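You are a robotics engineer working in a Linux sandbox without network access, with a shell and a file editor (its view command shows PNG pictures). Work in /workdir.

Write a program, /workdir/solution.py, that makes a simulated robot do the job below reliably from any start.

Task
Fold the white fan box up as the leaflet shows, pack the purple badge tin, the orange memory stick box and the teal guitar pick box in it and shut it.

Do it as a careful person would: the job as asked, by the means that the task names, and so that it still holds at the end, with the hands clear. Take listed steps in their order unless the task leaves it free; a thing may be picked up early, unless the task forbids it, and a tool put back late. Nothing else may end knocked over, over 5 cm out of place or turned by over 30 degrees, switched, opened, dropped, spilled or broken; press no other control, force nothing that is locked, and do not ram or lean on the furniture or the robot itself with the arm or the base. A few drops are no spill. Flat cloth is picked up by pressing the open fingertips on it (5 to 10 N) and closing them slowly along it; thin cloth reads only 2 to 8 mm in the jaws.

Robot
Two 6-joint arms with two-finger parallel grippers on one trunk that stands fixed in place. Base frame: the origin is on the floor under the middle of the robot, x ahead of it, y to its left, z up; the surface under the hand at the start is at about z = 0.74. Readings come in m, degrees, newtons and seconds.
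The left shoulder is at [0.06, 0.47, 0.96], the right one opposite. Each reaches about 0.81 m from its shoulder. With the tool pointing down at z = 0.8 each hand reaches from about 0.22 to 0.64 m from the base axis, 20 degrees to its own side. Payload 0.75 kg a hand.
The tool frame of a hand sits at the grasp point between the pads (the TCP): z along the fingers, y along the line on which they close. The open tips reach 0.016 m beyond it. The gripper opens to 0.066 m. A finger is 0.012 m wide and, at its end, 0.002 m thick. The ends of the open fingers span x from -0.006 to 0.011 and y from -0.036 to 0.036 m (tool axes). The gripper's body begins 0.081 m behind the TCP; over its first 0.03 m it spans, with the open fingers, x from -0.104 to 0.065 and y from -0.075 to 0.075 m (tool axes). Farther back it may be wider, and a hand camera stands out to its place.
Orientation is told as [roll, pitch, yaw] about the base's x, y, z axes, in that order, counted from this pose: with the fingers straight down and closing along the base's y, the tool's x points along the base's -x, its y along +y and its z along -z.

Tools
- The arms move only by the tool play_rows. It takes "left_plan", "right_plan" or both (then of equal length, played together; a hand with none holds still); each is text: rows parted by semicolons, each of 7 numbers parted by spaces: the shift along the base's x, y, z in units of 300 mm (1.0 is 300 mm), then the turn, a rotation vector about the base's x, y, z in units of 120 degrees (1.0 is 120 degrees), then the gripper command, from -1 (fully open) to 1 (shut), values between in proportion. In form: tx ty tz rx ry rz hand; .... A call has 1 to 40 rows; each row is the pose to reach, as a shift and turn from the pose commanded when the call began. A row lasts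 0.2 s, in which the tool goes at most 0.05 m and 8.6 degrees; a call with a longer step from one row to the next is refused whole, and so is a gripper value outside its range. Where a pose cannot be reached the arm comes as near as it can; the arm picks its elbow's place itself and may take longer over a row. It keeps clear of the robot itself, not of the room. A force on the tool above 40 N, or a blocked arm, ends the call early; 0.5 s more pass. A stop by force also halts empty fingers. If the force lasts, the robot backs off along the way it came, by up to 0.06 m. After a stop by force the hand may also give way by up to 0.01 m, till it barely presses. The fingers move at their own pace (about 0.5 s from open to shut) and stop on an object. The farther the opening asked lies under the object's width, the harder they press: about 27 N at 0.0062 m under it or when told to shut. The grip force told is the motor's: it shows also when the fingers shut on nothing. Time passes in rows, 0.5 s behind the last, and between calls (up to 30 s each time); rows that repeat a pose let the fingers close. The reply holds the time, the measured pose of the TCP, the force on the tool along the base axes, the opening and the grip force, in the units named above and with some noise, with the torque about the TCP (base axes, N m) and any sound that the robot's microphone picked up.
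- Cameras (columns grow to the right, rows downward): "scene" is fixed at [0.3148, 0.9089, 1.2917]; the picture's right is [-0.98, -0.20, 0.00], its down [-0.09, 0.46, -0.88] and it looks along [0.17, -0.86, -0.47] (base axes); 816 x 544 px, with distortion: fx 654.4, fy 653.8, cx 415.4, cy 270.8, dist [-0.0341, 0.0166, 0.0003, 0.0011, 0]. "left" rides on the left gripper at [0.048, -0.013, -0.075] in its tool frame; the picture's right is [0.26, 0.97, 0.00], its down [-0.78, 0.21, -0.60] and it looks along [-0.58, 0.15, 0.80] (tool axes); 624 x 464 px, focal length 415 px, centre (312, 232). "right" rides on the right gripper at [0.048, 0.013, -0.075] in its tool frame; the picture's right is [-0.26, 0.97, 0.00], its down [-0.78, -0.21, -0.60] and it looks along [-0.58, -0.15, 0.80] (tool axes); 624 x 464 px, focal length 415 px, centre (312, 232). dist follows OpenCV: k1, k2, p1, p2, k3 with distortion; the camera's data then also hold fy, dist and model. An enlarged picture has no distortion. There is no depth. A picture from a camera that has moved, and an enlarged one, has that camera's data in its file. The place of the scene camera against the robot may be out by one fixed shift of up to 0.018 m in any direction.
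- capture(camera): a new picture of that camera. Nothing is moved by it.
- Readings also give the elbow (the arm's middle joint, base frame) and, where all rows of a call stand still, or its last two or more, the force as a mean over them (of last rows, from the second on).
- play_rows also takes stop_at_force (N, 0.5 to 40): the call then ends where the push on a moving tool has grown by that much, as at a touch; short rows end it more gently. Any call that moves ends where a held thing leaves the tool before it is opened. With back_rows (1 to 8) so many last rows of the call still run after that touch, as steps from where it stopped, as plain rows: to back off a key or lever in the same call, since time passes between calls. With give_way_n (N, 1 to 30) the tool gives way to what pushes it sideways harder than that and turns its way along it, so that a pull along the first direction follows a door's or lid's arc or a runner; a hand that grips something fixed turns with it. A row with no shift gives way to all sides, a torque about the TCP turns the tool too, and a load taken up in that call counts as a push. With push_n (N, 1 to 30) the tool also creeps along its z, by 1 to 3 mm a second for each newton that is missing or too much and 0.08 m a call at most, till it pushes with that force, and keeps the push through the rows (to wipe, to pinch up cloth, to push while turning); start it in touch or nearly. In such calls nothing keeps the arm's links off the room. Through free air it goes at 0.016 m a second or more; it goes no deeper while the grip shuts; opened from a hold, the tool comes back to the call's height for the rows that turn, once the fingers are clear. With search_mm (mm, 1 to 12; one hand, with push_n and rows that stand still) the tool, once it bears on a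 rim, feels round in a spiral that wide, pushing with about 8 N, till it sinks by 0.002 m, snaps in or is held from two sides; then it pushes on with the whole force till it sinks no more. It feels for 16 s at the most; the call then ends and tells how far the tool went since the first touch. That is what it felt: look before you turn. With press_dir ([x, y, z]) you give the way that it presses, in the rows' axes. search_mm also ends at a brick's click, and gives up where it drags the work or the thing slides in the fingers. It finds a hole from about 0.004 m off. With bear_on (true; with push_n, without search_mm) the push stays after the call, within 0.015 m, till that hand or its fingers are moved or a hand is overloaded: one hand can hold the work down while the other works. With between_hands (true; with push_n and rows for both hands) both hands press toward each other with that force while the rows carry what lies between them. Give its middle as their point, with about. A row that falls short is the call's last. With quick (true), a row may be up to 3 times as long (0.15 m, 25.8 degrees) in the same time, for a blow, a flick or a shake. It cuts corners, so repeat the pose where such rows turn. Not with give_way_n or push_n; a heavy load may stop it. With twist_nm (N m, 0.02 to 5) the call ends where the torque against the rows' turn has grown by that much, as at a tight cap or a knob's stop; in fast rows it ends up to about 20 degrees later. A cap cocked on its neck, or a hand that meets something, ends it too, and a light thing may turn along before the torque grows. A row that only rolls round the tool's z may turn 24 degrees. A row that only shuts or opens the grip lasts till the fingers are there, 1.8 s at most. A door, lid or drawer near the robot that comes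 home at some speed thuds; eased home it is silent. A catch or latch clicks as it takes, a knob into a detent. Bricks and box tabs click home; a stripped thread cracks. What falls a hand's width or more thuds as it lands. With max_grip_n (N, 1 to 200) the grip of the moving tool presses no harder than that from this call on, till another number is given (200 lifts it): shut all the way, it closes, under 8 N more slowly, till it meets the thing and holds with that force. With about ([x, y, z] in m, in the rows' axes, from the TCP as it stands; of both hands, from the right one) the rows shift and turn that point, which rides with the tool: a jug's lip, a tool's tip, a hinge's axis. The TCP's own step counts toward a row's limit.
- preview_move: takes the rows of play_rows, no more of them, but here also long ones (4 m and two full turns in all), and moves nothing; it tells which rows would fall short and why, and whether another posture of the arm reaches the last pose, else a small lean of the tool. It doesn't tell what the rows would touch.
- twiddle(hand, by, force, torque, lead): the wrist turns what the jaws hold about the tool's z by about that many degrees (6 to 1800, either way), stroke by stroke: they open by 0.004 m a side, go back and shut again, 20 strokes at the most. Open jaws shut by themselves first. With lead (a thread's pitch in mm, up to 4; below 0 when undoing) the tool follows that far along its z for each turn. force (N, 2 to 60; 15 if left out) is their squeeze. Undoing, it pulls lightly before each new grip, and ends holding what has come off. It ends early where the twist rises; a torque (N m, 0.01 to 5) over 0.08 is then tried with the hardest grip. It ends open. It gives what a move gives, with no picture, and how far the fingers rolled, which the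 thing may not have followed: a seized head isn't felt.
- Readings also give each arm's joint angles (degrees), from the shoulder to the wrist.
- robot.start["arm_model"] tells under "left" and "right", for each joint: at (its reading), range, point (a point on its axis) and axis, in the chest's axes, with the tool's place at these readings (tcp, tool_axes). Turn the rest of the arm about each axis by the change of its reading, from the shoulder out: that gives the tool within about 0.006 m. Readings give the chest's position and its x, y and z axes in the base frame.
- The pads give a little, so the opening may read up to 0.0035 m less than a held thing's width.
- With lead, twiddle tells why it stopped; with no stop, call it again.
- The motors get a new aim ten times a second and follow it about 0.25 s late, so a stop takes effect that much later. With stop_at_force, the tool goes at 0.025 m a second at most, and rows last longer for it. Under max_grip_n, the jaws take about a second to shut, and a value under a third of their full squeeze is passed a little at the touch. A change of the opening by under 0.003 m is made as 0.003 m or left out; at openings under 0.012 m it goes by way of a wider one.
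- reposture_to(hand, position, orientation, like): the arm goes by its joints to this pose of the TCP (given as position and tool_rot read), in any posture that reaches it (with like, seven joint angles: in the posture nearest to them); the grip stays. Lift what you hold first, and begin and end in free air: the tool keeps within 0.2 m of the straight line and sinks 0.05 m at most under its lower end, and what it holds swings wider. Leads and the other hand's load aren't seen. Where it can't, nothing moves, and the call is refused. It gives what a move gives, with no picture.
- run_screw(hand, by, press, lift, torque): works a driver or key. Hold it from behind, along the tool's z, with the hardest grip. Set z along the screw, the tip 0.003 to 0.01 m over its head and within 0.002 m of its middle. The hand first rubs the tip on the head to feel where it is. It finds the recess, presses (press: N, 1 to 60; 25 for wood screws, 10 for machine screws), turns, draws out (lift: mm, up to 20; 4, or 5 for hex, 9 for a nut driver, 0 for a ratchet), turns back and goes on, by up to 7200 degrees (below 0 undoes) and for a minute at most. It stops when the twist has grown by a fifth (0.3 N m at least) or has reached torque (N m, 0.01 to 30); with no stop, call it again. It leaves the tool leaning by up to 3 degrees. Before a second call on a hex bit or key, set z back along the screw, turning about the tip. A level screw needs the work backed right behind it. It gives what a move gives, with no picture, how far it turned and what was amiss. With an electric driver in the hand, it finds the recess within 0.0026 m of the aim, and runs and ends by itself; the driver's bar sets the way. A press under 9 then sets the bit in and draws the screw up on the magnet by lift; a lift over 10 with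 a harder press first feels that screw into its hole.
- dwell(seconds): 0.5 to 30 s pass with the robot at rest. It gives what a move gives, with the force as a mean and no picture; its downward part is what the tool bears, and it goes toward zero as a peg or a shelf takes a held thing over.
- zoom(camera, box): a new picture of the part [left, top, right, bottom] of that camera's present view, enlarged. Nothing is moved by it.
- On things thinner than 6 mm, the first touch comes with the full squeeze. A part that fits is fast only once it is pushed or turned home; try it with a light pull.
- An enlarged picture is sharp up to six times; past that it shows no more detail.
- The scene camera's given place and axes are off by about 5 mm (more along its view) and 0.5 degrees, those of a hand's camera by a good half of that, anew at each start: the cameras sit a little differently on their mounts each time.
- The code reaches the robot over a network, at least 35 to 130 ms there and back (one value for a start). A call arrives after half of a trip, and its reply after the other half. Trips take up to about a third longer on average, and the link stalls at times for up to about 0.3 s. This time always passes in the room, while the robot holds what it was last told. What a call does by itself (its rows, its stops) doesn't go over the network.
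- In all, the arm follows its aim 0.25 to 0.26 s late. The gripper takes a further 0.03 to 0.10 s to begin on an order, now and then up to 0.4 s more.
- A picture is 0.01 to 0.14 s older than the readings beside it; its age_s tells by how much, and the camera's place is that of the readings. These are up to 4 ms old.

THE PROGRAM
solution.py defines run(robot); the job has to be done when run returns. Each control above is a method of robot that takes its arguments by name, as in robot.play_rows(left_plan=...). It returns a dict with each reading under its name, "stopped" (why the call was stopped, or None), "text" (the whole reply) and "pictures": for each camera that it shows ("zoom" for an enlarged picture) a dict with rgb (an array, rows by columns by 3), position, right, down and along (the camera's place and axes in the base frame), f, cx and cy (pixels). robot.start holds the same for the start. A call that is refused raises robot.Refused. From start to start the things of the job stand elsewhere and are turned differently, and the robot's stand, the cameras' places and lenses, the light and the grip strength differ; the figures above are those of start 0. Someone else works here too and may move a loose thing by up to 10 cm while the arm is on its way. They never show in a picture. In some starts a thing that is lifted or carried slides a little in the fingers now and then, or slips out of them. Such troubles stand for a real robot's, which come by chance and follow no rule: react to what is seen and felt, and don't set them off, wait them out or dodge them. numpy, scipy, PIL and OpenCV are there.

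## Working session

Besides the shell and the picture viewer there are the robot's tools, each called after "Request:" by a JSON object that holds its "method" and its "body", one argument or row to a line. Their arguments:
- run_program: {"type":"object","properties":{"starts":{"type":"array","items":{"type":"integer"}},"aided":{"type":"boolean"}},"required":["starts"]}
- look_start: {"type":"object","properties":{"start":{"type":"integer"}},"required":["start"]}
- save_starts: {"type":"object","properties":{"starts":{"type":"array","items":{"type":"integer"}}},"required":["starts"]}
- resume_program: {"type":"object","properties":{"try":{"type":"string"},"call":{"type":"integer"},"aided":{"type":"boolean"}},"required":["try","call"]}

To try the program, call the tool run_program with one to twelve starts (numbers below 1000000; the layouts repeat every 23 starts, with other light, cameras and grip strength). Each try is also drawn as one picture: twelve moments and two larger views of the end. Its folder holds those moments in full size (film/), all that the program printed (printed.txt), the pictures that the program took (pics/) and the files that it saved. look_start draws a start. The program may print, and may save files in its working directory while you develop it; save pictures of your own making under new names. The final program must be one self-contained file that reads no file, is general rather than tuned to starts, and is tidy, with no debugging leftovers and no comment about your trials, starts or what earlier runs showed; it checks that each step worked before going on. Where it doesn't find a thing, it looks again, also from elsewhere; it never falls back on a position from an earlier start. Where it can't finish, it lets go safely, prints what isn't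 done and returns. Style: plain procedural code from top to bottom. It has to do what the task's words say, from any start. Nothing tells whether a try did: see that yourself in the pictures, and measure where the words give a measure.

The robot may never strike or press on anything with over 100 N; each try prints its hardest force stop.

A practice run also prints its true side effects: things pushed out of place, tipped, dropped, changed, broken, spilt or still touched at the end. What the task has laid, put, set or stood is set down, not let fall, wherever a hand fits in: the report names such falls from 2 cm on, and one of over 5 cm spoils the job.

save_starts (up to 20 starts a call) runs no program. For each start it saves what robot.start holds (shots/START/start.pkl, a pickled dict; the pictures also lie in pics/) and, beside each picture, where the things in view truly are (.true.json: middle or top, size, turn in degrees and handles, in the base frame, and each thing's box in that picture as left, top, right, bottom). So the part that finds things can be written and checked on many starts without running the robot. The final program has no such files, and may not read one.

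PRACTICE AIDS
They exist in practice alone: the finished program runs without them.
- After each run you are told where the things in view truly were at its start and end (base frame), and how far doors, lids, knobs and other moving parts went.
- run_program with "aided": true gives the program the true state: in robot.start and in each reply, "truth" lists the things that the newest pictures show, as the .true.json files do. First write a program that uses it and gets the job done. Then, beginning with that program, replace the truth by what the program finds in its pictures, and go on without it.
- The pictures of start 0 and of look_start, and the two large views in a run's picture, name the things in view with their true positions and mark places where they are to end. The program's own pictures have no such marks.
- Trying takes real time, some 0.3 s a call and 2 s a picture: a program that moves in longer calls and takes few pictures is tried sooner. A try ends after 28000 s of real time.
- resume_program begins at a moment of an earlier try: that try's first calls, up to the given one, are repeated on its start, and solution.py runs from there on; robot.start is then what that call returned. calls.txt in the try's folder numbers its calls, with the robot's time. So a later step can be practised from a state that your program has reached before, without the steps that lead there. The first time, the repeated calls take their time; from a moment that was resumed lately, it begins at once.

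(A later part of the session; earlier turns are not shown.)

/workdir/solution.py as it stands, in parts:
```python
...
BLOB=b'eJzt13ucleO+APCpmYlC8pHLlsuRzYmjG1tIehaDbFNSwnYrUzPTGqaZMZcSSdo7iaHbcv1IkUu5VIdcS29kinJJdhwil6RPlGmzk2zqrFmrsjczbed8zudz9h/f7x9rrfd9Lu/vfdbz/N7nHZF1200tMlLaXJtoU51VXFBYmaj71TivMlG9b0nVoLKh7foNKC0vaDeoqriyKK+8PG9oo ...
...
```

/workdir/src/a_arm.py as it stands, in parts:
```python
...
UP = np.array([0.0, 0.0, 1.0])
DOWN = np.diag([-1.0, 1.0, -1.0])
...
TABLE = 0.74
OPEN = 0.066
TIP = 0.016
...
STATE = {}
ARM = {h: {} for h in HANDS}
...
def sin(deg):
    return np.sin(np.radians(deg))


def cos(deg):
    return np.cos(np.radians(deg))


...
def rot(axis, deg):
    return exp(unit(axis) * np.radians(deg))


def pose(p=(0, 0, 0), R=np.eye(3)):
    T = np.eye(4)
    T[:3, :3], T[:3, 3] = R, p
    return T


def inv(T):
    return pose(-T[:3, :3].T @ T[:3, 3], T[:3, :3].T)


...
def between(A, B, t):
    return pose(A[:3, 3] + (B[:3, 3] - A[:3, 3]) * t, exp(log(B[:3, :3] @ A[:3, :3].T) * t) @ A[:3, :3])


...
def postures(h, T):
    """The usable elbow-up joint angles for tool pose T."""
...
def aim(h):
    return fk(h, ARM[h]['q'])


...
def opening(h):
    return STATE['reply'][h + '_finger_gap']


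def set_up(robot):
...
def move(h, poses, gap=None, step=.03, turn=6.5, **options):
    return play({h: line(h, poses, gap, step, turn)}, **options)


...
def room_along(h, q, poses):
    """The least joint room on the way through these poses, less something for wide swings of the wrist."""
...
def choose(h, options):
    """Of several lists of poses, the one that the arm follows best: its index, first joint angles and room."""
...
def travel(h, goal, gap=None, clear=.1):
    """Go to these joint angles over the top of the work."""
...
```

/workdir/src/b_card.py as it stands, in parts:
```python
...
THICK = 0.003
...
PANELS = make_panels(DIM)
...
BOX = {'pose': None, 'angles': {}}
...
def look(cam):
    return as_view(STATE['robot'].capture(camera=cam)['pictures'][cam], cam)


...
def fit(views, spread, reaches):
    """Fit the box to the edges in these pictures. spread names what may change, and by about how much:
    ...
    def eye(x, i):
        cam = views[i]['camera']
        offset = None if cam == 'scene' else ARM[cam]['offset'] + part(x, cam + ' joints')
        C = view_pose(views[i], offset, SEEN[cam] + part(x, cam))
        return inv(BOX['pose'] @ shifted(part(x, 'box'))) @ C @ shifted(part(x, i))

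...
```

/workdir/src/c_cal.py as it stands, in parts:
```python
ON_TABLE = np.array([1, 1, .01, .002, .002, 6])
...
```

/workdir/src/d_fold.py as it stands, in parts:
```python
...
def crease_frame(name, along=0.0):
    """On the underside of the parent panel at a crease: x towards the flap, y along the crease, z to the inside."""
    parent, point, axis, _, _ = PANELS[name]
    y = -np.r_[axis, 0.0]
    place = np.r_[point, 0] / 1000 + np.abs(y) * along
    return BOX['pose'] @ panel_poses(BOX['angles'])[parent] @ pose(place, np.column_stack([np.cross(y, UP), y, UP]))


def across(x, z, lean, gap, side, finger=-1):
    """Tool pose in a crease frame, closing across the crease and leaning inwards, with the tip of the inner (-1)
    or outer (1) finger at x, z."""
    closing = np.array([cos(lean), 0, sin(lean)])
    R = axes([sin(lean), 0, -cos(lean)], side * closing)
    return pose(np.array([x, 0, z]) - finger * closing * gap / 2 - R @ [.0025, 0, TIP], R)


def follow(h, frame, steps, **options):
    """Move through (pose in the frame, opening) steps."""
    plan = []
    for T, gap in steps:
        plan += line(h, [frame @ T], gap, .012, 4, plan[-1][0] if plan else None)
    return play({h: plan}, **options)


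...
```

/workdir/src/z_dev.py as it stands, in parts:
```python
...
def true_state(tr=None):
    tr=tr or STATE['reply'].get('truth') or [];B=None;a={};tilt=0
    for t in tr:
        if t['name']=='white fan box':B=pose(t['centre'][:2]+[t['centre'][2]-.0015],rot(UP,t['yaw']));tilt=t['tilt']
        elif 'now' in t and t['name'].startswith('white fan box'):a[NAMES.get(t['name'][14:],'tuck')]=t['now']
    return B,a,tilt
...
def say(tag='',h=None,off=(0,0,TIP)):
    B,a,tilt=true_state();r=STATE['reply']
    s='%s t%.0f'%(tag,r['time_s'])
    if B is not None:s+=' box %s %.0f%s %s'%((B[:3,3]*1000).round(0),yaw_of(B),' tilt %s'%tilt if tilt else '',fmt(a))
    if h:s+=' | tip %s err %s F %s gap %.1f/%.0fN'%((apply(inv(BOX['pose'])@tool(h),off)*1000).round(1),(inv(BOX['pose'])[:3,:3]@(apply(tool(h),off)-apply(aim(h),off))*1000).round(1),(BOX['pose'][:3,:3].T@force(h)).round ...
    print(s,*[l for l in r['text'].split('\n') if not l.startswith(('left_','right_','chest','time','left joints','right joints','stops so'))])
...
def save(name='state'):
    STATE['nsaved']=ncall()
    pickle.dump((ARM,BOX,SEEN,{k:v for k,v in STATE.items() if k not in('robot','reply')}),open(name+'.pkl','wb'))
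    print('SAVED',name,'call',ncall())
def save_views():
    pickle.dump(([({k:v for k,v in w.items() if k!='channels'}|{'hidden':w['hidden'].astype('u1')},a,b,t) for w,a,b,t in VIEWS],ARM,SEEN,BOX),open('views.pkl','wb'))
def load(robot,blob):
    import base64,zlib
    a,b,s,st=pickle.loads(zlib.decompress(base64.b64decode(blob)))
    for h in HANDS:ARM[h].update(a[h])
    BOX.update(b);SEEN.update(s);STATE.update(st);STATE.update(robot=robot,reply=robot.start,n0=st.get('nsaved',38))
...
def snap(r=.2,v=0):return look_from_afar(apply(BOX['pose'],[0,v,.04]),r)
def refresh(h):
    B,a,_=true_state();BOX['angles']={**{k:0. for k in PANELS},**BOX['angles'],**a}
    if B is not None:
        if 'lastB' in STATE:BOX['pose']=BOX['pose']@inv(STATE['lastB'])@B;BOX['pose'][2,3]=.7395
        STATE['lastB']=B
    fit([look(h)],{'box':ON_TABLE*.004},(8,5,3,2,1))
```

```bash
cd /workdir && cat src/d_fold.py src/z_dev.py dev/build.py dev/e5.py dev/e7.py dev/lib.py dev/mont.py
```

```text
# ---------------------------------------------------------------- folding

def crease_frame(name, along=0.0):
    """On the underside of the parent panel at a crease: x towards the flap, y along the crease, z to the inside."""
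    parent, point, axis, _, _ = PANELS[name]
    y = -np.r_[axis, 0.0]
    place = np.r_[point, 0] / 1000 + np.abs(y) * along
    return BOX['pose'] @ panel_poses(BOX['angles'])[parent] @ pose(place, np.column_stack([np.cross(y, UP), y, UP]))


def across(x, z, lean, gap, side, finger=-1):
    """Tool pose in a crease frame, closing across the crease and leaning inwards, with the tip of the inner (-1)
    or outer (1) finger at x, z."""
    closing = np.array([cos(lean), 0, sin(lean)])
    R = axes([sin(lean), 0, -cos(lean)], side * closing)
    return pose(np.array([x, 0, z]) - finger * closing * gap / 2 - R @ [.0025, 0, TIP], R)


def follow(h, frame, steps, **options):
    """Move through (pose in the frame, opening) steps."""
    plan = []
    for T, gap in steps:
        plan += line(h, [frame @ T], gap, .012, 4, plan[-1][0] if plan else None)
    return play({h: plan}, **options)


def pinch_up(h, name, length, lean, along=0.0, squeeze=9, press=18, shut=None):
    """One fingertip holds the card down beside the crease, the other takes the flap by its edge and lifts it."""
    angle = BOX['angles'][name]
    reach, height = length * cos(angle), length * sin(angle)
    anchor = OPEN - .008 - reach
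    first = -3 if height < .005 else 0
    frame = crease_frame(name, along)
    i, q, room = choose(h, [[frame @ across(-anchor, z, a, OPEN, side) for z, a in ((.07, first), (0, first), (0, lean))] for side in (1, -1)])
    side = (1, -1)[i]
    travel(h, q, OPEN)
    refresh(h)
    follow(h, crease_frame(name, along), [(across(-anchor, .009, first, OPEN, side), OPEN)])
    refresh(h)
    frame = crease_frame(name, along)
    say('hover %s room %.0f' % (name, room), h, (0, -side * opening(h) / 2, TIP))  # DEV
    gap = anchor + reach
    follow(h, frame, [(across(-anchor, .009, first, OPEN, side), OPEN), (across(-anchor, 0, first, OPEN, side), OPEN)])
    follow(h, frame, [(across(-anchor, 0, first, gap, side), gap - .007)] * 4, max_grip_n=squeeze)
    say(' closed', h, (0, -side * opening(h) / 2, TIP))  # DEV
    steps = []
    for a in np.linspace(first, lean, int((lean - first) / 4) + 2):
        turned = a - first
        gap = anchor * cos(turned) + np.sqrt(length ** 2 - (height - anchor * sin(turned)) ** 2)
        steps.append((across(-anchor - .005 * min(turned / 20, 1), 0, a, gap, side), gap - .007))
    if shut is not None:
        for gap in np.arange(gap, anchor * cos(lean) + shut, -.003):
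            steps.append((across(-anchor - .005, 0, lean, gap, side), gap - .003))
    for k in range(0, len(steps), 40):
        follow(h, frame, steps[k:k + 40], push_n=press, press_dir=[0, 0, -1])
        say(' turned', h, (0, -side * opening(h) / 2, TIP))  # DEV
    snap(.15)  # DEV
    wide = min(opening(h) + .025, OPEN)
    move(h, [lifted(aim(h), .012)])
    move(h, [lifted(aim(h), .012), lifted(aim(h), .07)], wide)
    say(' released', h, (0, -side * opening(h) / 2, TIP))  # DEV


def astride(angle, depth, gap, side):
    """Tool pose in a crease frame with the fingers on both sides of a flap at this angle, the tips this far from the crease."""
    R = axes([-cos(angle), 0, -sin(angle)], side * np.array([sin(angle), 0, -cos(angle)]))
    return pose(np.array([depth * cos(angle), 0, THICK / 2 + depth * sin(angle)]) - R @ [.0025, 0, TIP], R)


def bend(h, name, length, goal, back, along=0.0):
    """Take a raised flap between the fingers and turn it about its crease."""
    angle = BOX['angles'][name]
    start = max(angle, 55)
    lean = start - 90
    edge = length * np.array([cos(angle), sin(angle)])
    gap = .03
    low = .003 + max(lean, 0) * .0004
    outer = edge[0] + (edge[1] - low) * np.tan(np.radians(lean)) + (.004 if angle < start else gap / 2) / cos(lean)

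    def steps(side):
        first = across(outer, low + .002, lean, gap, side, 1)
        grasp = astride(start, .008, 0, side)
        way = [(first @ pose([0, 0, -.06]), gap), (first, gap)]
        way += [(between(first, grasp, t), gap * (1 - t)) for t in np.linspace(0, 1, 7)[1:]]
        return way, [(astride(a, .008, 0, side), 0) for a in np.linspace(start, goal, int(abs(goal - start) / 6) + 2)]
    frame = crease_frame(name, along)
    i, q, room = choose(h, [[frame @ T for T, _ in sum(steps(side), [])] for side in (1, -1)])
    side = (1, -1)[i]
    travel(h, q, gap)
    refresh(h)
    frame = crease_frame(name, along)
    way, turn = steps(side)
    follow(h, frame, way[:2]); say('astride room %.0f' % room, h)  # DEV
    follow(h, frame, way[2:], max_grip_n=200); say(' shut', h)  # DEV
    for k in range(0, len(turn), 4):
        follow(h, frame, turn[k:k + 4]); say(' turned', h)  # DEV
    snap(.15)  # DEV
    follow(h, frame, [(astride(a, .008, 0, side), 0) for a in np.linspace(goal, back, 8)]); say(' back', h)  # DEV
    follow(h, frame, [(astride(back, .012, 0, side), .025)] * 2 + [(astride(back, .07, 0, side), .025)]); say(' released', h)  # DEV


import pickle
np.set_printoptions(precision=2,suppress=True,linewidth=200)
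VIEWS=[];LOG=[]
def save_log():pickle.dump((LOG,ARM),open('log.pkl','wb'))
NAMES={'left side':'sideL','right side':'sideR','left front ear':'front_earL','right front ear':'front_earR','left back ear':'back_earL','right back ear':'back_earR','front wall':'front','wall top':'top','inner wall':'inner','back wall':'back','lid':'lid','left lid wing':'wingL','right lid wing':'wingR'}
SHORT={'sideL':'sL','sideR':'sR','front_earL':'feL','front_earR':'feR','back_earL':'beL','back_earR':'beR','front':'F','top':'T','inner':'I','back':'B','lid':'Lid','wingL':'wL','wingR':'wR','tuck':'tk'}
def true_state(tr=None):
    tr=tr or STATE['reply'].get('truth') or [];B=None;a={};tilt=0
    for t in tr:
        if t['name']=='white fan box':B=pose(t['centre'][:2]+[t['centre'][2]-.0015],rot(UP,t['yaw']));tilt=t['tilt']
        elif 'now' in t and t['name'].startswith('white fan box'):a[NAMES.get(t['name'][14:],'tuck')]=t['now']
    return B,a,tilt
def fmt(a):return ' '.join('%s=%.0f'%(SHORT[k],a[k]) for k in SHORT if k in a and abs(a[k])>.5)
def yaw_of(B):return np.degrees(np.arctan2(B[1,0],B[0,0]))
def say(tag='',h=None,off=(0,0,TIP)):
    B,a,tilt=true_state();r=STATE['reply']
    s='%s t%.0f'%(tag,r['time_s'])
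    if B is not None:s+=' box %s %.0f%s %s'%((B[:3,3]*1000).round(0),yaw_of(B),' tilt %s'%tilt if tilt else '',fmt(a))
    if h:s+=' | tip %s err %s F %s gap %.1f/%.0fN'%((apply(inv(BOX['pose'])@tool(h),off)*1000).round(1),(inv(BOX['pose'])[:3,:3]@(apply(tool(h),off)-apply(aim(h),off))*1000).round(1),(BOX['pose'][:3,:3].T@force(h)).round(0),opening(h)*1000,r[h+'_grip_force'])
    print(s,*[l for l in r['text'].split('\n') if not l.startswith(('left_','right_','chest','time','left joints','right joints','stops so'))])
def ncall():return STATE['robot']._n-1+STATE.get('n0',0)
def save(name='state'):
    STATE['nsaved']=ncall()
    pickle.dump((ARM,BOX,SEEN,{k:v for k,v in STATE.items() if k not in('robot','reply')}),open(name+'.pkl','wb'))
    print('SAVED',name,'call',ncall())
def save_views():
    pickle.dump(([({k:v for k,v in w.items() if k!='channels'}|{'hidden':w['hidden'].astype('u1')},a,b,t) for w,a,b,t in VIEWS],ARM,SEEN,BOX),open('views.pkl','wb'))
def load(robot,blob):
    import base64,zlib
    a,b,s,st=pickle.loads(zlib.decompress(base64.b64decode(blob)))
    for h in HANDS:ARM[h].update(a[h])
    BOX.update(b);SEEN.update(s);STATE.update(st);STATE.update(robot=robot,reply=robot.start,n0=st.get('nsaved',38))
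def overlay(view,name=None):
    C=inv(BOX['pose'])@view_pose(view);im=view['rgb'][...,::-1].copy();im[view['hidden']>0]//=2
    sm,n,kind=visible_edges(view,C,BOX['angles'],SAMPLES);px,_=project(view,C,model_points(sm,BOX['angles']))
    for p,k in zip(px,kind):cv2.circle(im,tuple((p*16).astype(int)),18,(0,0,255) if k else (255,255,0),-1,cv2.LINE_AA,4)
    if name:cv2.imwrite('o_%03d_%s.png'%(ncall(),name),im)
    return im
def snap(r=.2,v=0):return look_from_afar(apply(BOX['pose'],[0,v,.04]),r)
def refresh(h):
    B,a,_=true_state();BOX['angles']={**{k:0. for k in PANELS},**BOX['angles'],**a}
    if B is not None:
        if 'lastB' in STATE:BOX['pose']=BOX['pose']@inv(STATE['lastB'])@B;BOX['pose'][2,3]=.7395
        STATE['lastB']=B
    fit([look(h)],{'box':ON_TABLE*.004},(8,5,3,2,1))
import sys,glob,base64,zlib
# build.py experiment.py [state.pkl]
s=''.join(open(f).read() for f in sorted(glob.glob('/workdir/src/*.py')))
if len(sys.argv)>2:s+='\nBLOB=%r\n'%base64.b64encode(zlib.compress(open(glob.glob(sys.argv[2])[0],'rb').read()))
else:s+='\nBLOB=None\n'
s+=open(sys.argv[1]).read()
compile(s,'solution.py','exec');open('/workdir/solution.py','w').write(s)
def run(robot):
    set_up(robot);BOX['pose']=true_state()[0]
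    STATE['scene']={k:(np.zeros(v.shape,'u1') if k=='rgb' else v) for k,v in robot.start['pictures']['scene'].items()}
    for h in HANDS:resync(h);say('resync',h)
    park={h:postures(h,pose([.3,s*.35,1.05],DOWN))[0] for h,s in (('left',1),('right',-1))}
    play({h:swing(h,park[h]) for h in HANDS})
    for h in HANDS:
        v=calibrate(h);overlay(v[-1],h);play({h:swing(h,park[h])})
    v=snap(.3,.05);print(fit([v],{'scene':[.012]*3+[.01]*3},(25,18,12,8,5,3,2,1.5,1))['share'],SEEN['scene']*1000);overlay(v,'scene')
    say('cal');print(BOX['pose'][:3,3]*1000,yaw_of(BOX['pose']));save();save_views()
    h='left'
    for u,v in ((0,0),(-.05,.15)):
        R=BOX['pose'][:3,:3]@axes(-UP,[-1,0,0])
        P=lambda z:pose(apply(BOX['pose'],[u,v,z+TIP]),R)
        move(h,[P(.05)],0)
        for z in (.015,.008,.006,.005,.004,.003,.002,.001,0,.003,.005,.01):
            move(h,[P(z)],step=.01);say('z%.0f'%(z*1000),h)
            if z>.007:settle(h);say('  settled',h)
def run(robot):
    load(robot,BLOB)
    h='left';refresh(h)
    for goal,back in ((95,60),(120,75),(143,90)):
        bend(h,'sideL',.045,goal,back);refresh(h)
    STATE['reply']=robot.dwell(seconds=20);say('later')
    snap(.15);save();save_views();save_log()
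import glob,sys,json
exec(''.join(open(f).read() for f in sorted(glob.glob('/workdir/src/*.py'))))
def load_views(run):
    v,a,s,b=pickle.load(open(glob.glob('/workdir/runs/%s_*/views.pkl'%run)[0] if '/' not in run else run,'rb'))
    for h in HANDS:ARM[h].update(a[h])
    SEEN.update(s);BOX.update(b)
    for w in v:w[0]['hidden']=w[0]['hidden'].astype('f4')
    return v
import cv2,numpy as np,glob,sys,os
# usage: mont.py run pattern cols width [first:last:step]
run=sorted(glob.glob('/workdir/runs/%03d_*'%int(sys.argv[1])))[0]
fs=sorted(glob.glob(run+'/'+sys.argv[2]));cols=int(sys.argv[3]);w=int(sys.argv[4])
if len(sys.argv)>5:
    a=sys.argv[5]
    fs=fs[slice(*[int(x) if x else None for x in a.split(':')])] if ':' in a else [fs[int(i)] for i in a.split(',')]
ims=[]
for f in fs:
    im=cv2.imread(f);im=(255*(im/255.)**.8).astype('u1');im=cv2.resize(im,(w,int(w*im.shape[0]/im.shape[1])),interpolation=cv2.INTER_AREA)
    cv2.putText(im,os.path.basename(f)[:-4],(4,14),0,.5,(0,255,255),1);ims.append(im)
h=max(i.shape[0] for i in ims);ims=[np.pad(i,((0,h-i.shape[0]),(0,0),(0,0))) for i in ims]
while len(ims)%cols:ims.append(ims[0]*0)
cv2.imwrite('/workdir/dev/v.png',np.vstack([np.hstack(ims[i:i+cols]) for i in range(0,len(ims),cols)]));print(len(fs))
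```

View /workdir/start0/pics/000_scene.png

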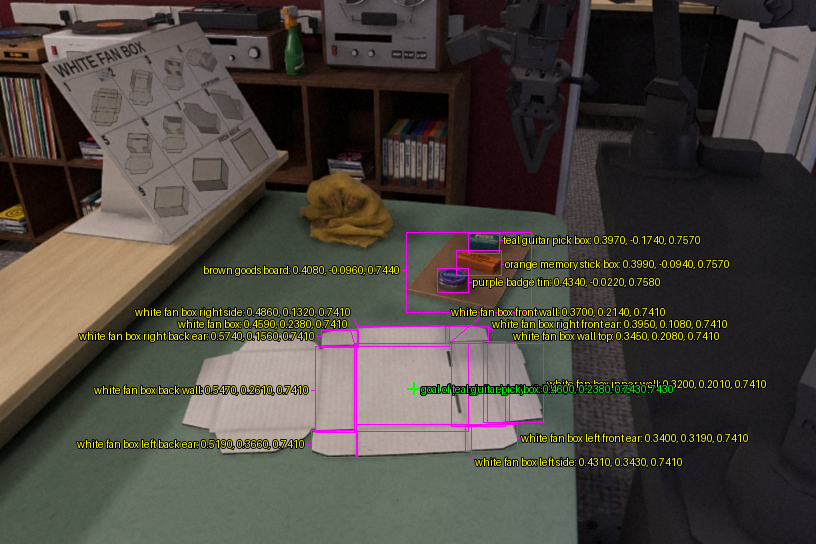

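View /workdir/dev/leaf.png

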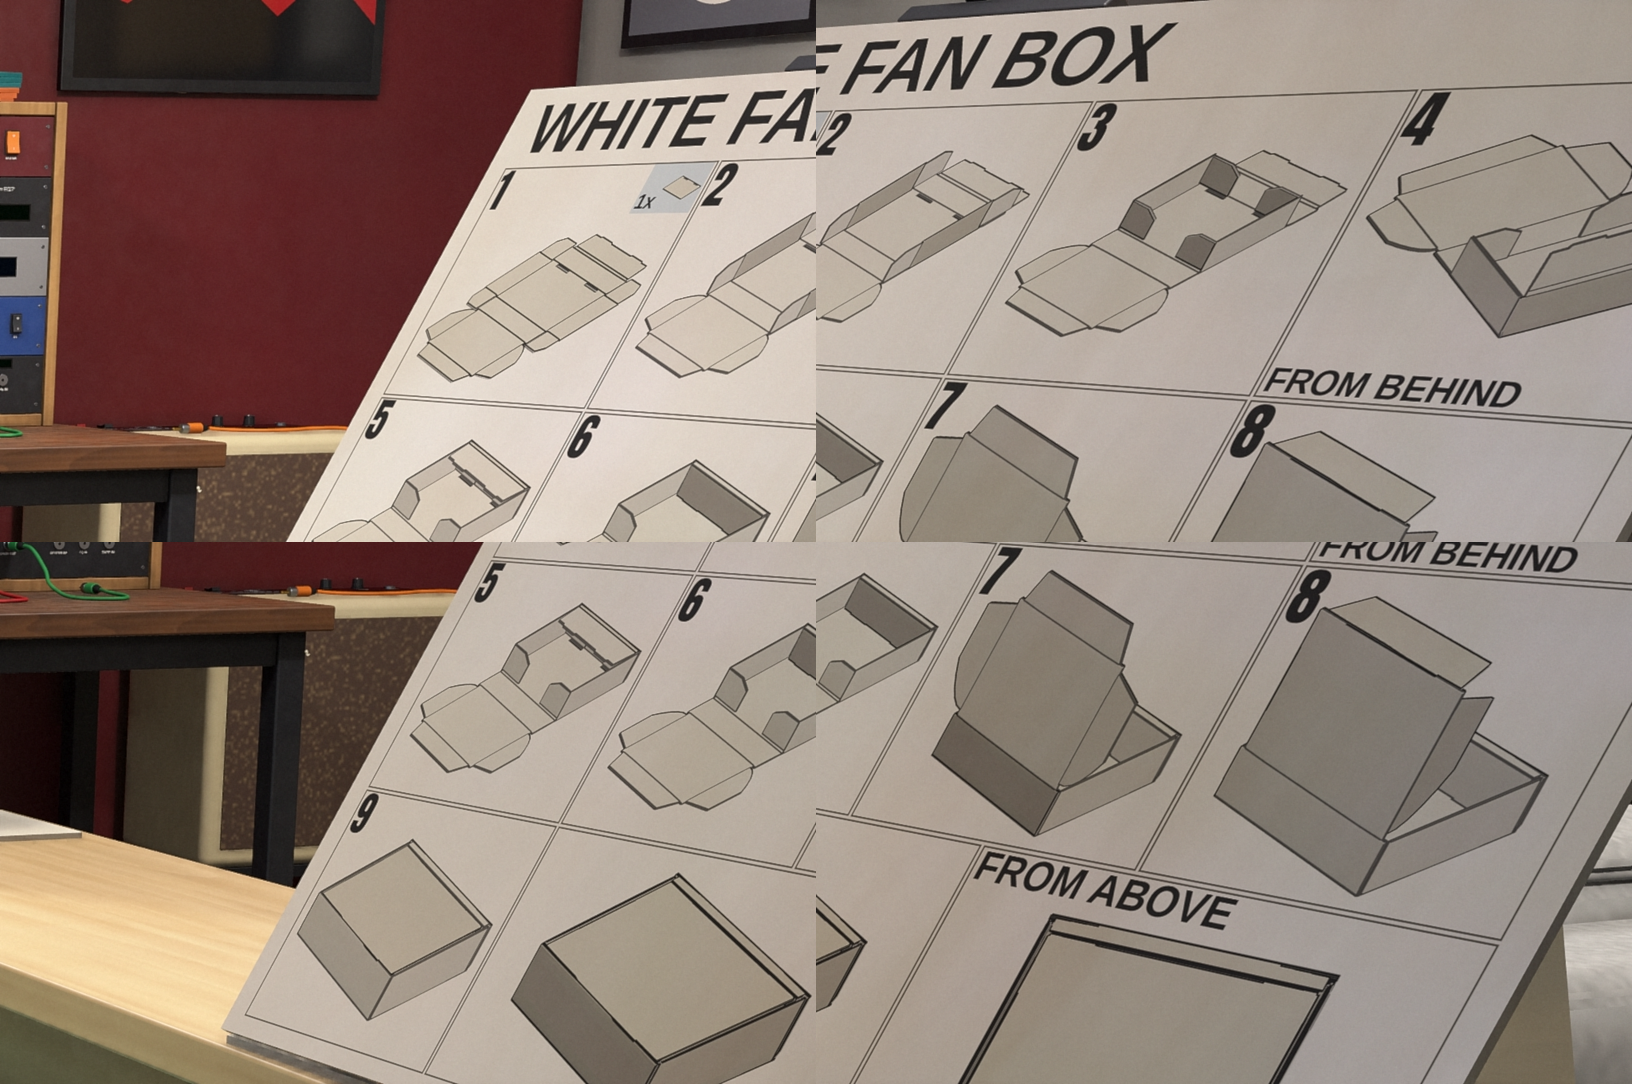

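```bash
cd /workdir && cat runs/016_start19/printed.txt | head -80; ls runs/016_start19 runs/016_start19/pics; cat shots/19/pics/000_scene.true.json | python3 -c "
import json,sys
for t in json.load(sys.stdin): print(t)"
```

```text
astride room 10 t133 box [373.  31. 740.] -82 sL=32 | tip [-102.6    1.5   11.3] err [-0.3 -1.  -2.3] F [-4. -3.  3.] gap 30.6/0N
 shut t135 box [376.  26. 740.] -83 sL=47 | tip [-91.7   6.4  12.2] err [-0.6  3.9  4.2] F [-8. -5. 12.] gap 3.7/9N
 turned t137 box [376.  25. 740.] -83 sL=64 | tip [-87.6   6.9  14.4] err [1.4 4.4 5.3] F [-8. -4. 12.] gap 3.7/9N
 turned t139 box [376.  25. 740.] -83 sL=87 | tip [-82.3   7.6  14.8] err [3.5 5.1 5.3] F [-4. -2. 11.] gap 3.7/8N
 back t143 box [376.  26. 740.] -83 sL=54 | tip [-89.5   6.5  11.9] err [1.  4.  3.5] F [-2.  1. 11.] gap 3.5/8N
 released t145 box [376.  26. 740.] -83 sL=43 | tip [-121.5    1.5   59.9] err [-0.  -1.  -2.2] F [ 5.  5. -5.] gap 25.3/0N
astride room 1 t149 box [376.  26. 740.] -83 sL=43 | tip [-94.1   1.   11.3] err [-1.7 -1.5 -2.3] F [-4. -3.  4.] gap 30.4/0N
 shut t152 box [376.  26. 740.] -83 sL=54 | tip [-91.3   3.3   7.8] err [-0.2  0.8 -0.2] F [-5. -4.  9.] gap 1.8/33N
 turned t154 box [377.  25. 740.] -83 sL=72 | tip [-88.5   3.9   8.9] err [ 0.3  1.4 -0.3] F [-6. -4.  6.] gap 1.8/33N
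 turned t156 box [377.  25. 740.] -82 sL=95 | tip [-85.6   3.8   9.3] err [-0.   1.3 -0.1] F [-7. -4.  4.] gap 1.8/34N
 turned t158 box [376.  26. 740.] -82 sL=119 | tip [-83.3   3.4   8.3] err [-0.8  0.9 -0.1] F [-9. -4.  6.] gap 1.8/33N
 back t162 box [375.  25. 740.] -82 sL=75 | tip [-88.5   2.2   9.5] err [ 0.1 -0.3  0.2] F [ 5.  5. -1.] gap 1.8/33N
 released t164 box [375.  25. 740.] -82 sL=63 | tip [-104.1    2.5   65.2] err [ 0.5 -0.  -3.9] F [ 5.  4. -4.] gap 24.8/0N
Traceback (most recent call last):
  File "solution.py", line 854, in run
    bend(h,'sideL',.045,goal,back);refresh(h)
    ~~~~^^^^^^^^^^^^^^^^^^^^^^^^^^
  File "solution.py", line 788, in bend
    i, q, room = choose(h, [[frame @ T for T, _ in sum(steps(side), [])] for side in (1, -1)])
                 ~~~~~~^^^^^^^^^^^^^^^^^^^^^^^^^^^^^^^^^^^^^^^^^^^^^^^^^^^^^^^^^^^^^^^^^^^^^^^
  File "solution.py", line 322, in choose
    raise Stuck('the %s arm does not reach' % h)
<run_path>.Stuck: the left arm does not reach
runs/016_start19:
calls.txt
film
film.png
pics
printed.txt
solution.py

runs/016_start19/pics:
098_zoom.json
098_zoom.png
099_left.json
099_left.png
104_left.json
104_left.png
110_zoom.json
110_zoom.png
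114_left.json
114_left.png
116_left.json
116_left.png
123_zoom.json
123_zoom.png
127_left.json
127_left.png
time_s
things
```

```bash
cd /workdir && python3 -c "
import json
for t in json.load(open('shots/19/pics/000_scene.true.json'))['things']: print(t)"; cat runs/015_start19/printed.txt | head -40; cat dev/e6.py
```

```text
{'name': 'white fan box', 'centre': [0.355, 0.093, 0.741], 'size': [0.173, 0.138, 0.003], 'yaw': -80.0, 'tilt': 0, 'foot_top_z': [0.74, 0.743], 'box': [294, 290, 376, 335]}
{'name': 'purple badge tin', 'centre': [0.318, -0.175, 0.758], 'size': [0.05, 0.05, 0.018], 'yaw': -101.0, 'tilt': 0, 'foot_top_z': [0.749, 0.767], 'box': [277, 364, 312, 392]}
{'name': 'white fan box inside', 'top': [0.357, 0.094, 0.743], 'size': [0.146, 0.101], 'yaw': -80.0}
{'name': 'orange memory stick box', 'centre': [0.382, -0.223, 0.757], 'size': [0.07, 0.032, 0.017], 'yaw': -120.0, 'tilt': 0, 'foot_top_z': [0.749, 0.766], 'box': [313, 376, 358, 415]}
{'name': 'teal guitar pick box', 'centre': [0.46, -0.239, 0.757], 'size': [0.052, 0.038, 0.017], 'yaw': -104.0, 'tilt': 0, 'foot_top_z': [0.749, 0.766], 'box': [373, 383, 408, 417]}
{'name': 'white fan box front wall', 'centre': [0.265, 0.078, 0.741], 'moves': 'turns', 'axis': [-0.17, 0.99, 0.0], 'pivot': [0.287, 0.082, 0.741], 'now': -0.0, 'shut_open': [90.0, 0.0], 'box': [270, 296, 299, 338]}
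{'name': 'white fan box left side', 'centre': [0.337, 0.201, 0.741], 'moves': 'turns', 'axis': [0.99, 0.17, 0.0], 'pivot': [0.341, 0.179, 0.741], 'now': 0.0, 'shut_open': [90.0, 0.0], 'box': [294, 282, 361, 296]}
{'name': 'white fan box back wall', 'centre': [0.446, 0.109, 0.741], 'moves': 'turns', 'axis': [0.17, -0.99, 0.0], 'pivot': [0.423, 0.105, 0.741], 'now': -0.0, 'shut_open': [90.0, 0.0], 'box': [362, 287, 401, 327]}
{'name': 'white fan box wall top', 'centre': [0.239, 0.074, 0.741], 'moves': 'turns', 'axis': [-0.17, 0.99, 0.0], 'pivot': [0.243, 0.074, 0.741], 'now': -0.0, 'shut_open': [90.0, 0.0], 'box': [268, 298, 272, 338]}
{'name': 'white fan box left front ear', 'centre': [0.244, 0.185, 0.741], 'handles': [[0.224, 0.172, 0.741]], 'moves': 'turns', 'axis': [-0.17, 0.99, 0.0], 'pivot': [0.272, 0.191, 0.741], 'now': -0.0, 'shut_open': [90.0, 0.0], 'box': [266, 287, 296, 298]}
{'name': 'white fan box right side', 'centre': [0.373, -0.014, 0.741], 'moves': 'turns', 'axis': [-0.99, -0.17, 0.0], 'pivot': [0.37, 0.008, 0.741], 'now': 0.0, 'shut_open': [90.0, 0.0], 'box': [300, 326, 379, 347]}
{'name': 'white fan box inner wall', 'centre': [0.214, 0.069, 0.741], 'handles': [[0.2, 0.067, 0.741]], 'moves': 'turns', 'axis': [-0.17, 0.99, 0.0], 'pivot': [0.236, 0.073, 0.741], 'now': -0.0, 'shut_open': [90.0, 0.0], 'box': [242, 298, 269, 339]}
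{'name': 'white fan box left back ear', 'centre': [0.427, 0.216, 0.741], 'handles': [[0.447, 0.21, 0.741]], 'moves': 'turns', 'axis': [0.17, -0.99, 0.0], 'pivot': [0.402, 0.213, 0.741], 'now': 0.0, 'shut_open': [90.0, 0.0], 'box': [357, 281, 385, 290]}
{'name': 'brown goods board', 'centre': [0.386, -0.214, 0.744], 'size': [0.15, 0.24, 0.009], 'yaw': -113.0, 'tilt': 0, 'foot_top_z': [0.74, 0.749], 'box': [238, 358, 435, 450]}
{'name': 'white fan box right front ear', 'centre': [0.28, -0.03, 0.741], 'handles': [[0.258, -0.029, 0.741]], 'moves': 'turns', 'axis': [-0.17, 0.99, 0.0], 'pivot': [0.309, -0.026, 0.741], 'now': -0.0, 'shut_open': [90.0, 0.0], 'box': [266, 335, 302, 349]}
{'name': 'white fan box right back ear', 'centre': [0.463, 0.001, 0.741], 'handles': [[0.481, 0.008, 0.741]], 'moves': 'turns', 'axis': [0.17, -0.99, 0.0], 'pivot': [0.438, -0.004, 0.741], 'now': 0.0, 'shut_open': [90.0, 0.0], 'box': [375, 324, 406, 338]}
hover sideL room 18 t84 box [355.  93. 740.] -80  | tip [-75.2   0.4   7.1] err [-1.7 -1.8 -1.9] F [2. 1. 4.] gap 66.0/0N
 closed t87 box [356.  92. 740.] -81  | tip [-75.8   4.1   3. ] err [-0.5  1.6  3.1] F [-11.  -6.  21.] gap 54.3/6N
 turned t90 box [358.  89. 740.] -81 sL=44 | tip [-73.4   6.2   4. ] err [-2.8  3.7  2.6] F [-12.  -5.  18.] gap 49.9/7N
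 released t92 box [359.  84. 740.] -80 sL=18 | tip [-63.9   0.9  72.2] err [-0.1 -1.6 -6.8] F [ 0. -0. -4.] gap 66.0/0N
hover sideL room 12 t98 box [359.  84. 740.] -80 sL=18 | tip [-71.3   1.2   6.1] err [-0.5 -1.6 -2.9] F [1. 1. 3.] gap 66.0/0N
 closed t101 box [361.  82. 740.] -80 sL=18 | tip [-70.    4.1   3.3] err [2.  1.6 3.3] F [-8. -5. 14.] gap 56.4/8N
 turned t104 box [362.  81. 740.] -80 sL=65 | tip [-69.8   6.    4.3] err [-0.8  3.5  1.9] F [-11.  -5.  18.] gap 49.2/6N
 released t107 box [365.  69. 740.] -79 sL=32 | tip [-62.3   2.8  70.3] err [ 0.3  0.3 -8.6] F [ 0.  0. -4.] gap 66.0/0N
hover sideL room 15 t113 box [365.  69. 740.] -79 sL=32 | tip [-68.5   1.5   6.7] err [-2.2 -1.3 -2.3] F [1. 2. 2.] gap 66.0/0N
 closed t116 box [366.  69. 740.] -79 sL=38 | tip [-67.9   3.8   3.5] err [1.5 1.3 3.5] F [-6. -4. 11.] gap 52.4/5N
 turned t122 box [376.  53. 740.] -78 sL=57 | tip [-53.9  10.7   4. ] err [-5.6  8.2 11.6] F [-15.  -4.  20.] gap 51.7/8N
 released t124 box [373.  31. 740.] -82 sL=32 | tip [-40.8   4.1  71.5] err [1.6 1.6 0.7] F [ 3.  1. -4.] gap 65.5/0N
SAVED state call 39
def run(robot):
    load(robot,BLOB)
    h='left'
    def relook(tag):
        v=look(h);r=fit([v],{'box':ON_TABLE*.006},(20,12,6,3,2,1))
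    def T(gap,tilt,z,u=-.074,v=0):
        R=rot([0,1,0],tilt)@axes(-UP,[-1,0,0])
        return BOX['pose']@pose(np.array([u,v,z])-R@[0,-gap/2,TIP],R)
    off=lambda:(0,-opening(h)/2,TIP)
    move(h,[T(.066,-3,.08)],.066);relook('a');move(h,[T(.066,-3,.008)],step=.02);relook('c');say('hover',h,off())
    move(h,[T(.066,-3,-.002)],step=.004);relook('d');say('press',h,off())
    move(h,[T(.059,-3,-.002)]*3,.04,max_grip_n=11);relook('e');say('close',h,off())
    for th in (10,20,30,40,55,70,85):
        e=np.array([.0135+.045*cos(th),.045*sin(th)]);g=np.linalg.norm(e);t=np.degrees(np.arctan2(e[1],e[0]))
        move(h,[T(g,min(t,40)-3,-.005)],g-.012,turn=3);say('th%d'%th,h,off());look(h)
    move(h,[pose([0,0,.02])@aim(h)],.066);say('open',h,off())
    move(h,[pose([0,0,.06])@aim(h)]);say('up',h,off());snap(.15)
    STATE['reply']=robot.dwell(seconds=5);say('later')
    rng=np.random.default_rng(0);q0=postures(h,pose([.35,.3,.95],DOWN))[0]
    for i in range(30):play({h:swing(h,q0+rng.uniform(-1,1,6)*[15,10,12,40,25,60])})
    save_log()
```

```bash
cd /workdir && cat dev/t4.py; cat > dev/t5.py <<'E'
exec(open('/workdir/dev/lib.py').read())
class R: start=pickle.load(open('/workdir/shots/19/start.pkl','rb'))
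set_up(R)
h='left';print(ARM[h]['range'].T)
for lean in (35,45):
  print('lean',lean,'dir:',*['%4d'%d for d in range(-180,180,20)])
  for r in (.25,.3,.35,.4,.45,.5,.55):
    row=[]
    for d in range(-180,180,20):
        F=pose([.06+r*cos(-20),.47+r*sin(-20),TABLE],rot(UP,d-20))
        best=-99
        for side in (1,-1):
            P=[F@across(-a,z,l,g,side) for a,z,l,g in ((.015,.06,0,OPEN),(.015,0,0,OPEN),(.015,0,lean,.05),(.04,0,lean,.015))]
            for q in postures(h,P[0]):best=max(best,room_along(h,q,P[1:]))
        row.append(best)
    print('r %.2f      '%r,*['%4d'%x for x in row])
E
time python3 dev/t5.py
```

```text
exec(open('/workdir/dev/lib.py').read())
import time
V=load_views('009');h='left'
t=time.time()
for name,seq in (('pinch 0..50',[(0,0),(0,25),(0,50)]),('fork -35..53',[(0,-35),(0,0),(0,53)]),('out 45',[(0,0),(0,-45)])):
    print(name,'rows r; cols heading of flap (outward dir) rel. to radial',list(range(0,181,20)))
    for r in (.25,.3,.35,.4,.45,.5,.55,.6):
        row=[]
        for hd in range(0,181,20):
            az=-25;F=pose([.06+r*cos(az),.47+r*sin(az),.74],rot(UP,az+hd))
            try:row.append(choose(h,[[F@across(0,.005,a,.05,s) for x,a in seq] for s in (1,-1)])[2])
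            except Stuck:row.append(-99)
        print(r,np.array(row).round().astype(int))
print(time.time()-t)
[[-175. -104.    2. -175. -105. -175.]
 [ 175.   70.  178.  175.  126.  175.]]
lean 35 dir: -180 -160 -140 -120 -100  -80  -60  -40  -20    0   20   40   60   80  100  120  140  160
r 0.25         11   12   12   12    8    5   -4  -30  -99  -99  -99  -30   -4    5    8   12   12   12
r 0.30         17   18   18   19   19   17    8  -11  -53  -99  -53  -11    8   17   19   19   18   18
r 0.35         13   14   17   21   25   25   17   -3  -44   -2  -44   -3   17   25   25   21   17   14
r 0.40          3    5    9   15   20   25   25    5  -28  -99  -28    5   25   25   20   15    9    5
r 0.45        -99  -99   -1    6   13   21   24   11  -29    0  -28   11   24   21   13    6   -1  -99
r 0.50        -99  -99  -99  -99    4   14   16   11  -18  -99  -18   11   16   14    4  -99  -99  -99
r 0.55        -99  -99  -99  -99  -99    5    6    5   -6  -99   -6    5    6    5  -99  -99  -99  -99
lean 45 dir: -180 -160 -140 -120 -100  -80  -60  -40  -20    0   20   40   60   80  100  120  140  160
r 0.25         11   12   12   12    7    5   -5  -32  -99  -99  -99  -32   -5    5    7   12   12   12
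r 0.30         13   14   17   19   18   16    7  -12  -54  -99  -54  -12    7   16   18   19   17   14
r 0.35          5    6   10   15   21   25   16   -4  -46   -1  -46   -4   16   25   21   15   10    6
r 0.40        -99  -99    1    8   15   22   24    3  -29  -99  -29    3   24   22   15    8    1  -99
r 0.45        -99  -99  -99   -1    8   17   24   10  -30   -1  -30   10   24   17    8   -1  -99  -99
r 0.50        -99  -99  -99  -99   -1   10   16   10  -21  -99  -21   10   16   10   -1  -99  -99  -99
r 0.55        -99  -99  -99  -99  -99    2    6    3  -21   -3  -21    3    6    2  -99  -99  -99  -99
real	0m3.703s
user	0m3.585s
sys	0m0.140s
```

```bash
cd /workdir && python3 - <<'E'
s=open('src/d_fold.py').read()
head=s[:s.index('def pinch_up')]
new='''def flap_gap(angle, length, anchor, lean):
    """Opening at which the outer finger touches a flap at this angle while the inner tip stands on its anchor."""
    turn = angle - lean
    to_hinge = np.array([anchor, -THICK / 2])
    if turn > 90:
        return (THICK / 2 + to_hinge @ [sin(angle), -cos(angle)]) / sin(turn)
    edge = to_hinge + length * np.array([cos(angle), sin(angle)]) + THICK / 2 * np.array([sin(angle), -cos(angle)])
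    return edge @ [cos(lean), sin(lean)] - .09 * max(edge @ [-sin(lean), cos(lean)], 0)


def pinch_plan(start, goal, length, most):
    """The anchor's distance from the crease and a list of (flap angle, lean, opening)."""
    anchor = min(OPEN - .008 - length * cos(start), length - .003)
    first = -3 if start < 8 else 0
    angles = np.linspace(start, goal, int((goal - start) / 5) + 2)
    leans = np.linspace(first, most, 100)
    steps, lean = [], first
    for a in angles:
        # The edge keeps its place on the pad while it is lifted by friction; later it slides on the leaning finger.
        up_pad = length * sin(a - leans) - anchor * sin(leans)
        held = length * sin(start - first) - anchor * sin(first)
        lean = max(lean, leans[np.abs(up_pad - held).argmin()] if a < 90 else 0, most * np.clip((a - 70) / 45, -1, 1))
        if lean >= most and a - lean < 47 and steps and steps[-1][1] >= most:
            break
        gap = flap_gap(a, length, anchor, lean)
        if a - lean > 90 and (anchor * cos(lean) < length * cos(180 - a + lean) + .002 or anchor * sin(lean) / sin(a - lean) < .016):
            break
        steps.append((a, lean, gap))
    return anchor, steps


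def pinch(h, name, length, goal, along=0.0, most=38, press=18):
    """One fingertip holds the card down beside the crease, the other lifts the flap and bends it towards this angle."""
    start = BOX['angles'][name]
    anchor, steps = pinch_plan(start, goal, length, most)
    first, (_, lean, last) = steps[0][1], steps[-1]
    frame = crease_frame(name, along)
    height = .02 + length * sin(start)
    i, q, room = choose(h, [[frame @ across(-anchor, z, a, g, side) for z, a, g in ((height, first, OPEN), (0, first, OPEN), (0, lean, last))]
                            for side in (1, -1)])
    side = (1, -1)[i]
    travel(h, q, OPEN)
    refresh(h)
    follow(h, crease_frame(name, along), [(across(-anchor, .01, first, OPEN, side), OPEN)])
    refresh(h)
    frame = crease_frame(name, along)
    tip = lambda: (0, -side * opening(h) / 2, TIP)  # DEV
    say('hover %s room %.0f anchor %.0f plan %s' % (name, room, anchor * 1000, np.round(steps[-1], 3)), h, tip())  # DEV
    gap = steps[0][2]
    follow(h, frame, [(across(-anchor, 0, first, OPEN, side), OPEN)] + [(across(-anchor, 0, first, gap, side), gap - .005)] * 4,
           max_grip_n=10 if start < 8 else 16 if start < 50 else 30)
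    say(' closed', h, tip())  # DEV
    way = [(across(-anchor, 0, lean, gap, side), gap - .005) for _, lean, gap in steps]
    for k in range(0, len(way), 40):
        follow(h, frame, way[k:k + 40] + way[-1:], push_n=press, press_dir=[0, 0, -1])
        say(' turned', h, tip())  # DEV
    rest = .6 * (steps[-1][0] - 12)
    way = [(across(-anchor, 0, lean, gap, side), gap + .002) for a, lean, gap in steps[::-1] if a > rest - 8]
    follow(h, frame, way[::2] + way[-1:], push_n=8, press_dir=[0, 0, -1])
    say(' back', h, tip())  # DEV
    wide = min(opening(h) + .008, OPEN)
    move(h, [aim(h) @ pose([0, 0, -.012]), aim(h) @ pose([0, 0, -.06])], wide)
    say(' released', h, tip())  # DEV


def slide(h, goal):
    """Press the open fingertips on the box's floor and draw it to this pose."""
    start = BOX['pose']

    def at(t, spin, z):
        return between(start, goal, t) @ pose([0, 0, z + TIP], rot(UP, spin) @ DOWN)
    spins = range(0, 360, 90)
    i, q, room = choose(h, [[at(0, s, .06), at(0, s, 0), at(.5, s, 0), at(1, s, 0)] for s in spins])
    travel(h, q, OPEN)
    move(h, [at(0, spins[i], .01)])
    move(h, [at(0, spins[i], -.002)], step=.005); say('pressed', h)  # DEV
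    move(h, [at(.5, spins[i], -.002), at(1, spins[i], -.002)], step=.015, turn=5); say('slid', h)  # DEV
    move(h, [at(1, spins[i], .07)])
    BOX['pose'] = goal
'''
open('dev/old_fold.py','w').write(s)
open('src/d_fold.py','w').write(head+new)
s=open('src/z_dev.py').read()
s=s[:s.index('def refresh')]+'''def refresh(h):
    B,a,_=true_state()
    v=look(h);B,a,_=true_state();BOX['angles']={**{k:0. for k in PANELS},**BOX['angles'],**a}
    if B is not None:
        BOX['pose']=STATE.get('bias',np.eye(4))@B;BOX['pose'][2,3]=.7395
    fit([v],{'box':ON_TABLE*.004},(8,5,3,2,1))
    if B is not None:STATE['bias']=BOX['pose']@inv(B)
def truth_all():
    snap(.4);B,a,_=true_state();BOX['angles']={**{k:0. for k in PANELS},**BOX['angles'],**a};BOX['pose']=B;BOX['pose'][2,3]=.7395
def place(x,y,yaw):return pose([x,y,.7395],rot(UP,yaw))
def run(robot):
    if BLOB:load(robot,BLOB)
    try:main(robot)
    finally:save();save_views()
'''
open('src/z_dev.py','w').write(s)
E
cat > dev/t6.py <<'E'
exec(open('/workdir/dev/lib.py').read())
for L in (.045,.037):
  for st in (0,18,25,32,45,60,70):
    a,s=pinch_plan(st,165,L,38);print(L,st,round(a*1000),[(round(x),round(y),round(g*1000)) for x,y,g in s[::4]+s[-1:]])
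E
python3 dev/t6.py
```

```text
0.045 0 13 [(0, -3, 58), (19, 12, 57), (39, 27, 55), (53, 38, 53)]
0.045 18 15 [(18, 0, 57), (38, 15, 55), (57, 29, 52), (72, 38, 48)]
0.045 25 17 [(25, 0, 57), (44, 13, 54), (64, 27, 50), (83, 38, 44), (102, 38, 31), (122, 38, 16), (126, 38, 12)]
0.045 32 20 [(32, 0, 57), (52, 13, 53), (71, 25, 48), (91, 35, 40), (111, 35, 25), (126, 38, 15)]
0.045 45 26 [(45, 0, 56), (64, 10, 50), (83, 19, 42), (103, 28, 33), (122, 38, 24), (141, 38, 17), (151, 38, 14)]
0.045 60 36 [(60, 0, 56), (79, 8, 48), (98, 24, 43), (117, 38, 35), (136, 38, 25), (155, 38, 17), (160, 38, 14)]
0.045 70 42 [(70, 0, 55), (89, 16, 52), (108, 32, 45), (127, 38, 33), (146, 38, 25), (165, 38, 14), (165, 38, 14)]
0.037 0 21 [(0, -3, 58), (19, 9, 57), (39, 22, 55), (58, 34, 51), (68, 38, 48)]
0.037 18 23 [(18, 0, 58), (38, 12, 55), (57, 23, 51), (77, 35, 46), (96, 38, 36), (116, 38, 24), (126, 38, 18)]
0.037 25 24 [(25, 0, 57), (44, 11, 54), (64, 22, 50), (83, 32, 43), (102, 35, 33), (122, 38, 22), (126, 38, 19)]
0.037 32 27 [(32, 0, 57), (52, 10, 53), (71, 20, 47), (91, 27, 39), (111, 34, 30), (131, 38, 21), (150, 38, 14), (155, 38, 13)]
0.037 45 32 [(45, 0, 57), (64, 8, 51), (83, 15, 43), (103, 28, 37), (122, 38, 28), (141, 38, 21), (160, 38, 13), (165, 38, 10)]
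0.037 60 34 [(60, 0, 51), (79, 8, 44), (98, 24, 40), (117, 38, 33), (136, 38, 24), (155, 38, 16), (165, 38, 11)]
0.037 70 34 [(70, 0, 45), (89, 16, 42), (108, 32, 37), (127, 38, 27), (146, 38, 20), (165, 38, 11), (165, 38, 11)]
```

```bash
cd /workdir && cat > dev/e8.py <<'E'
def main(robot):
    h='left';truth_all()
    slide(h,place(.41,.343,-110));truth_all();say('at A')
    for i in range(4):
        pinch(h,'sideL',.045,163);truth_all()
        if BOX['angles']['sideL']>80:break
E
python3 dev/build.py dev/e8.py 'runs/009_*/state.pkl'; cat runs/009_start19/calls.txt | tail -45 | head -12
```

```text
37 78.8 s play_rows
38 79.0 s zoom
39 82.4 s play_rows
40 83.9 s play_rows
41 84.7 s play_rows
42 85.5 s play_rows
43 86.3 s play_rows
44 87.2 s play_rows
45 88.0 s play_rows
46 88.9 s play_rows
47 89.7 s play_rows
48 90.5 s play_rows
```

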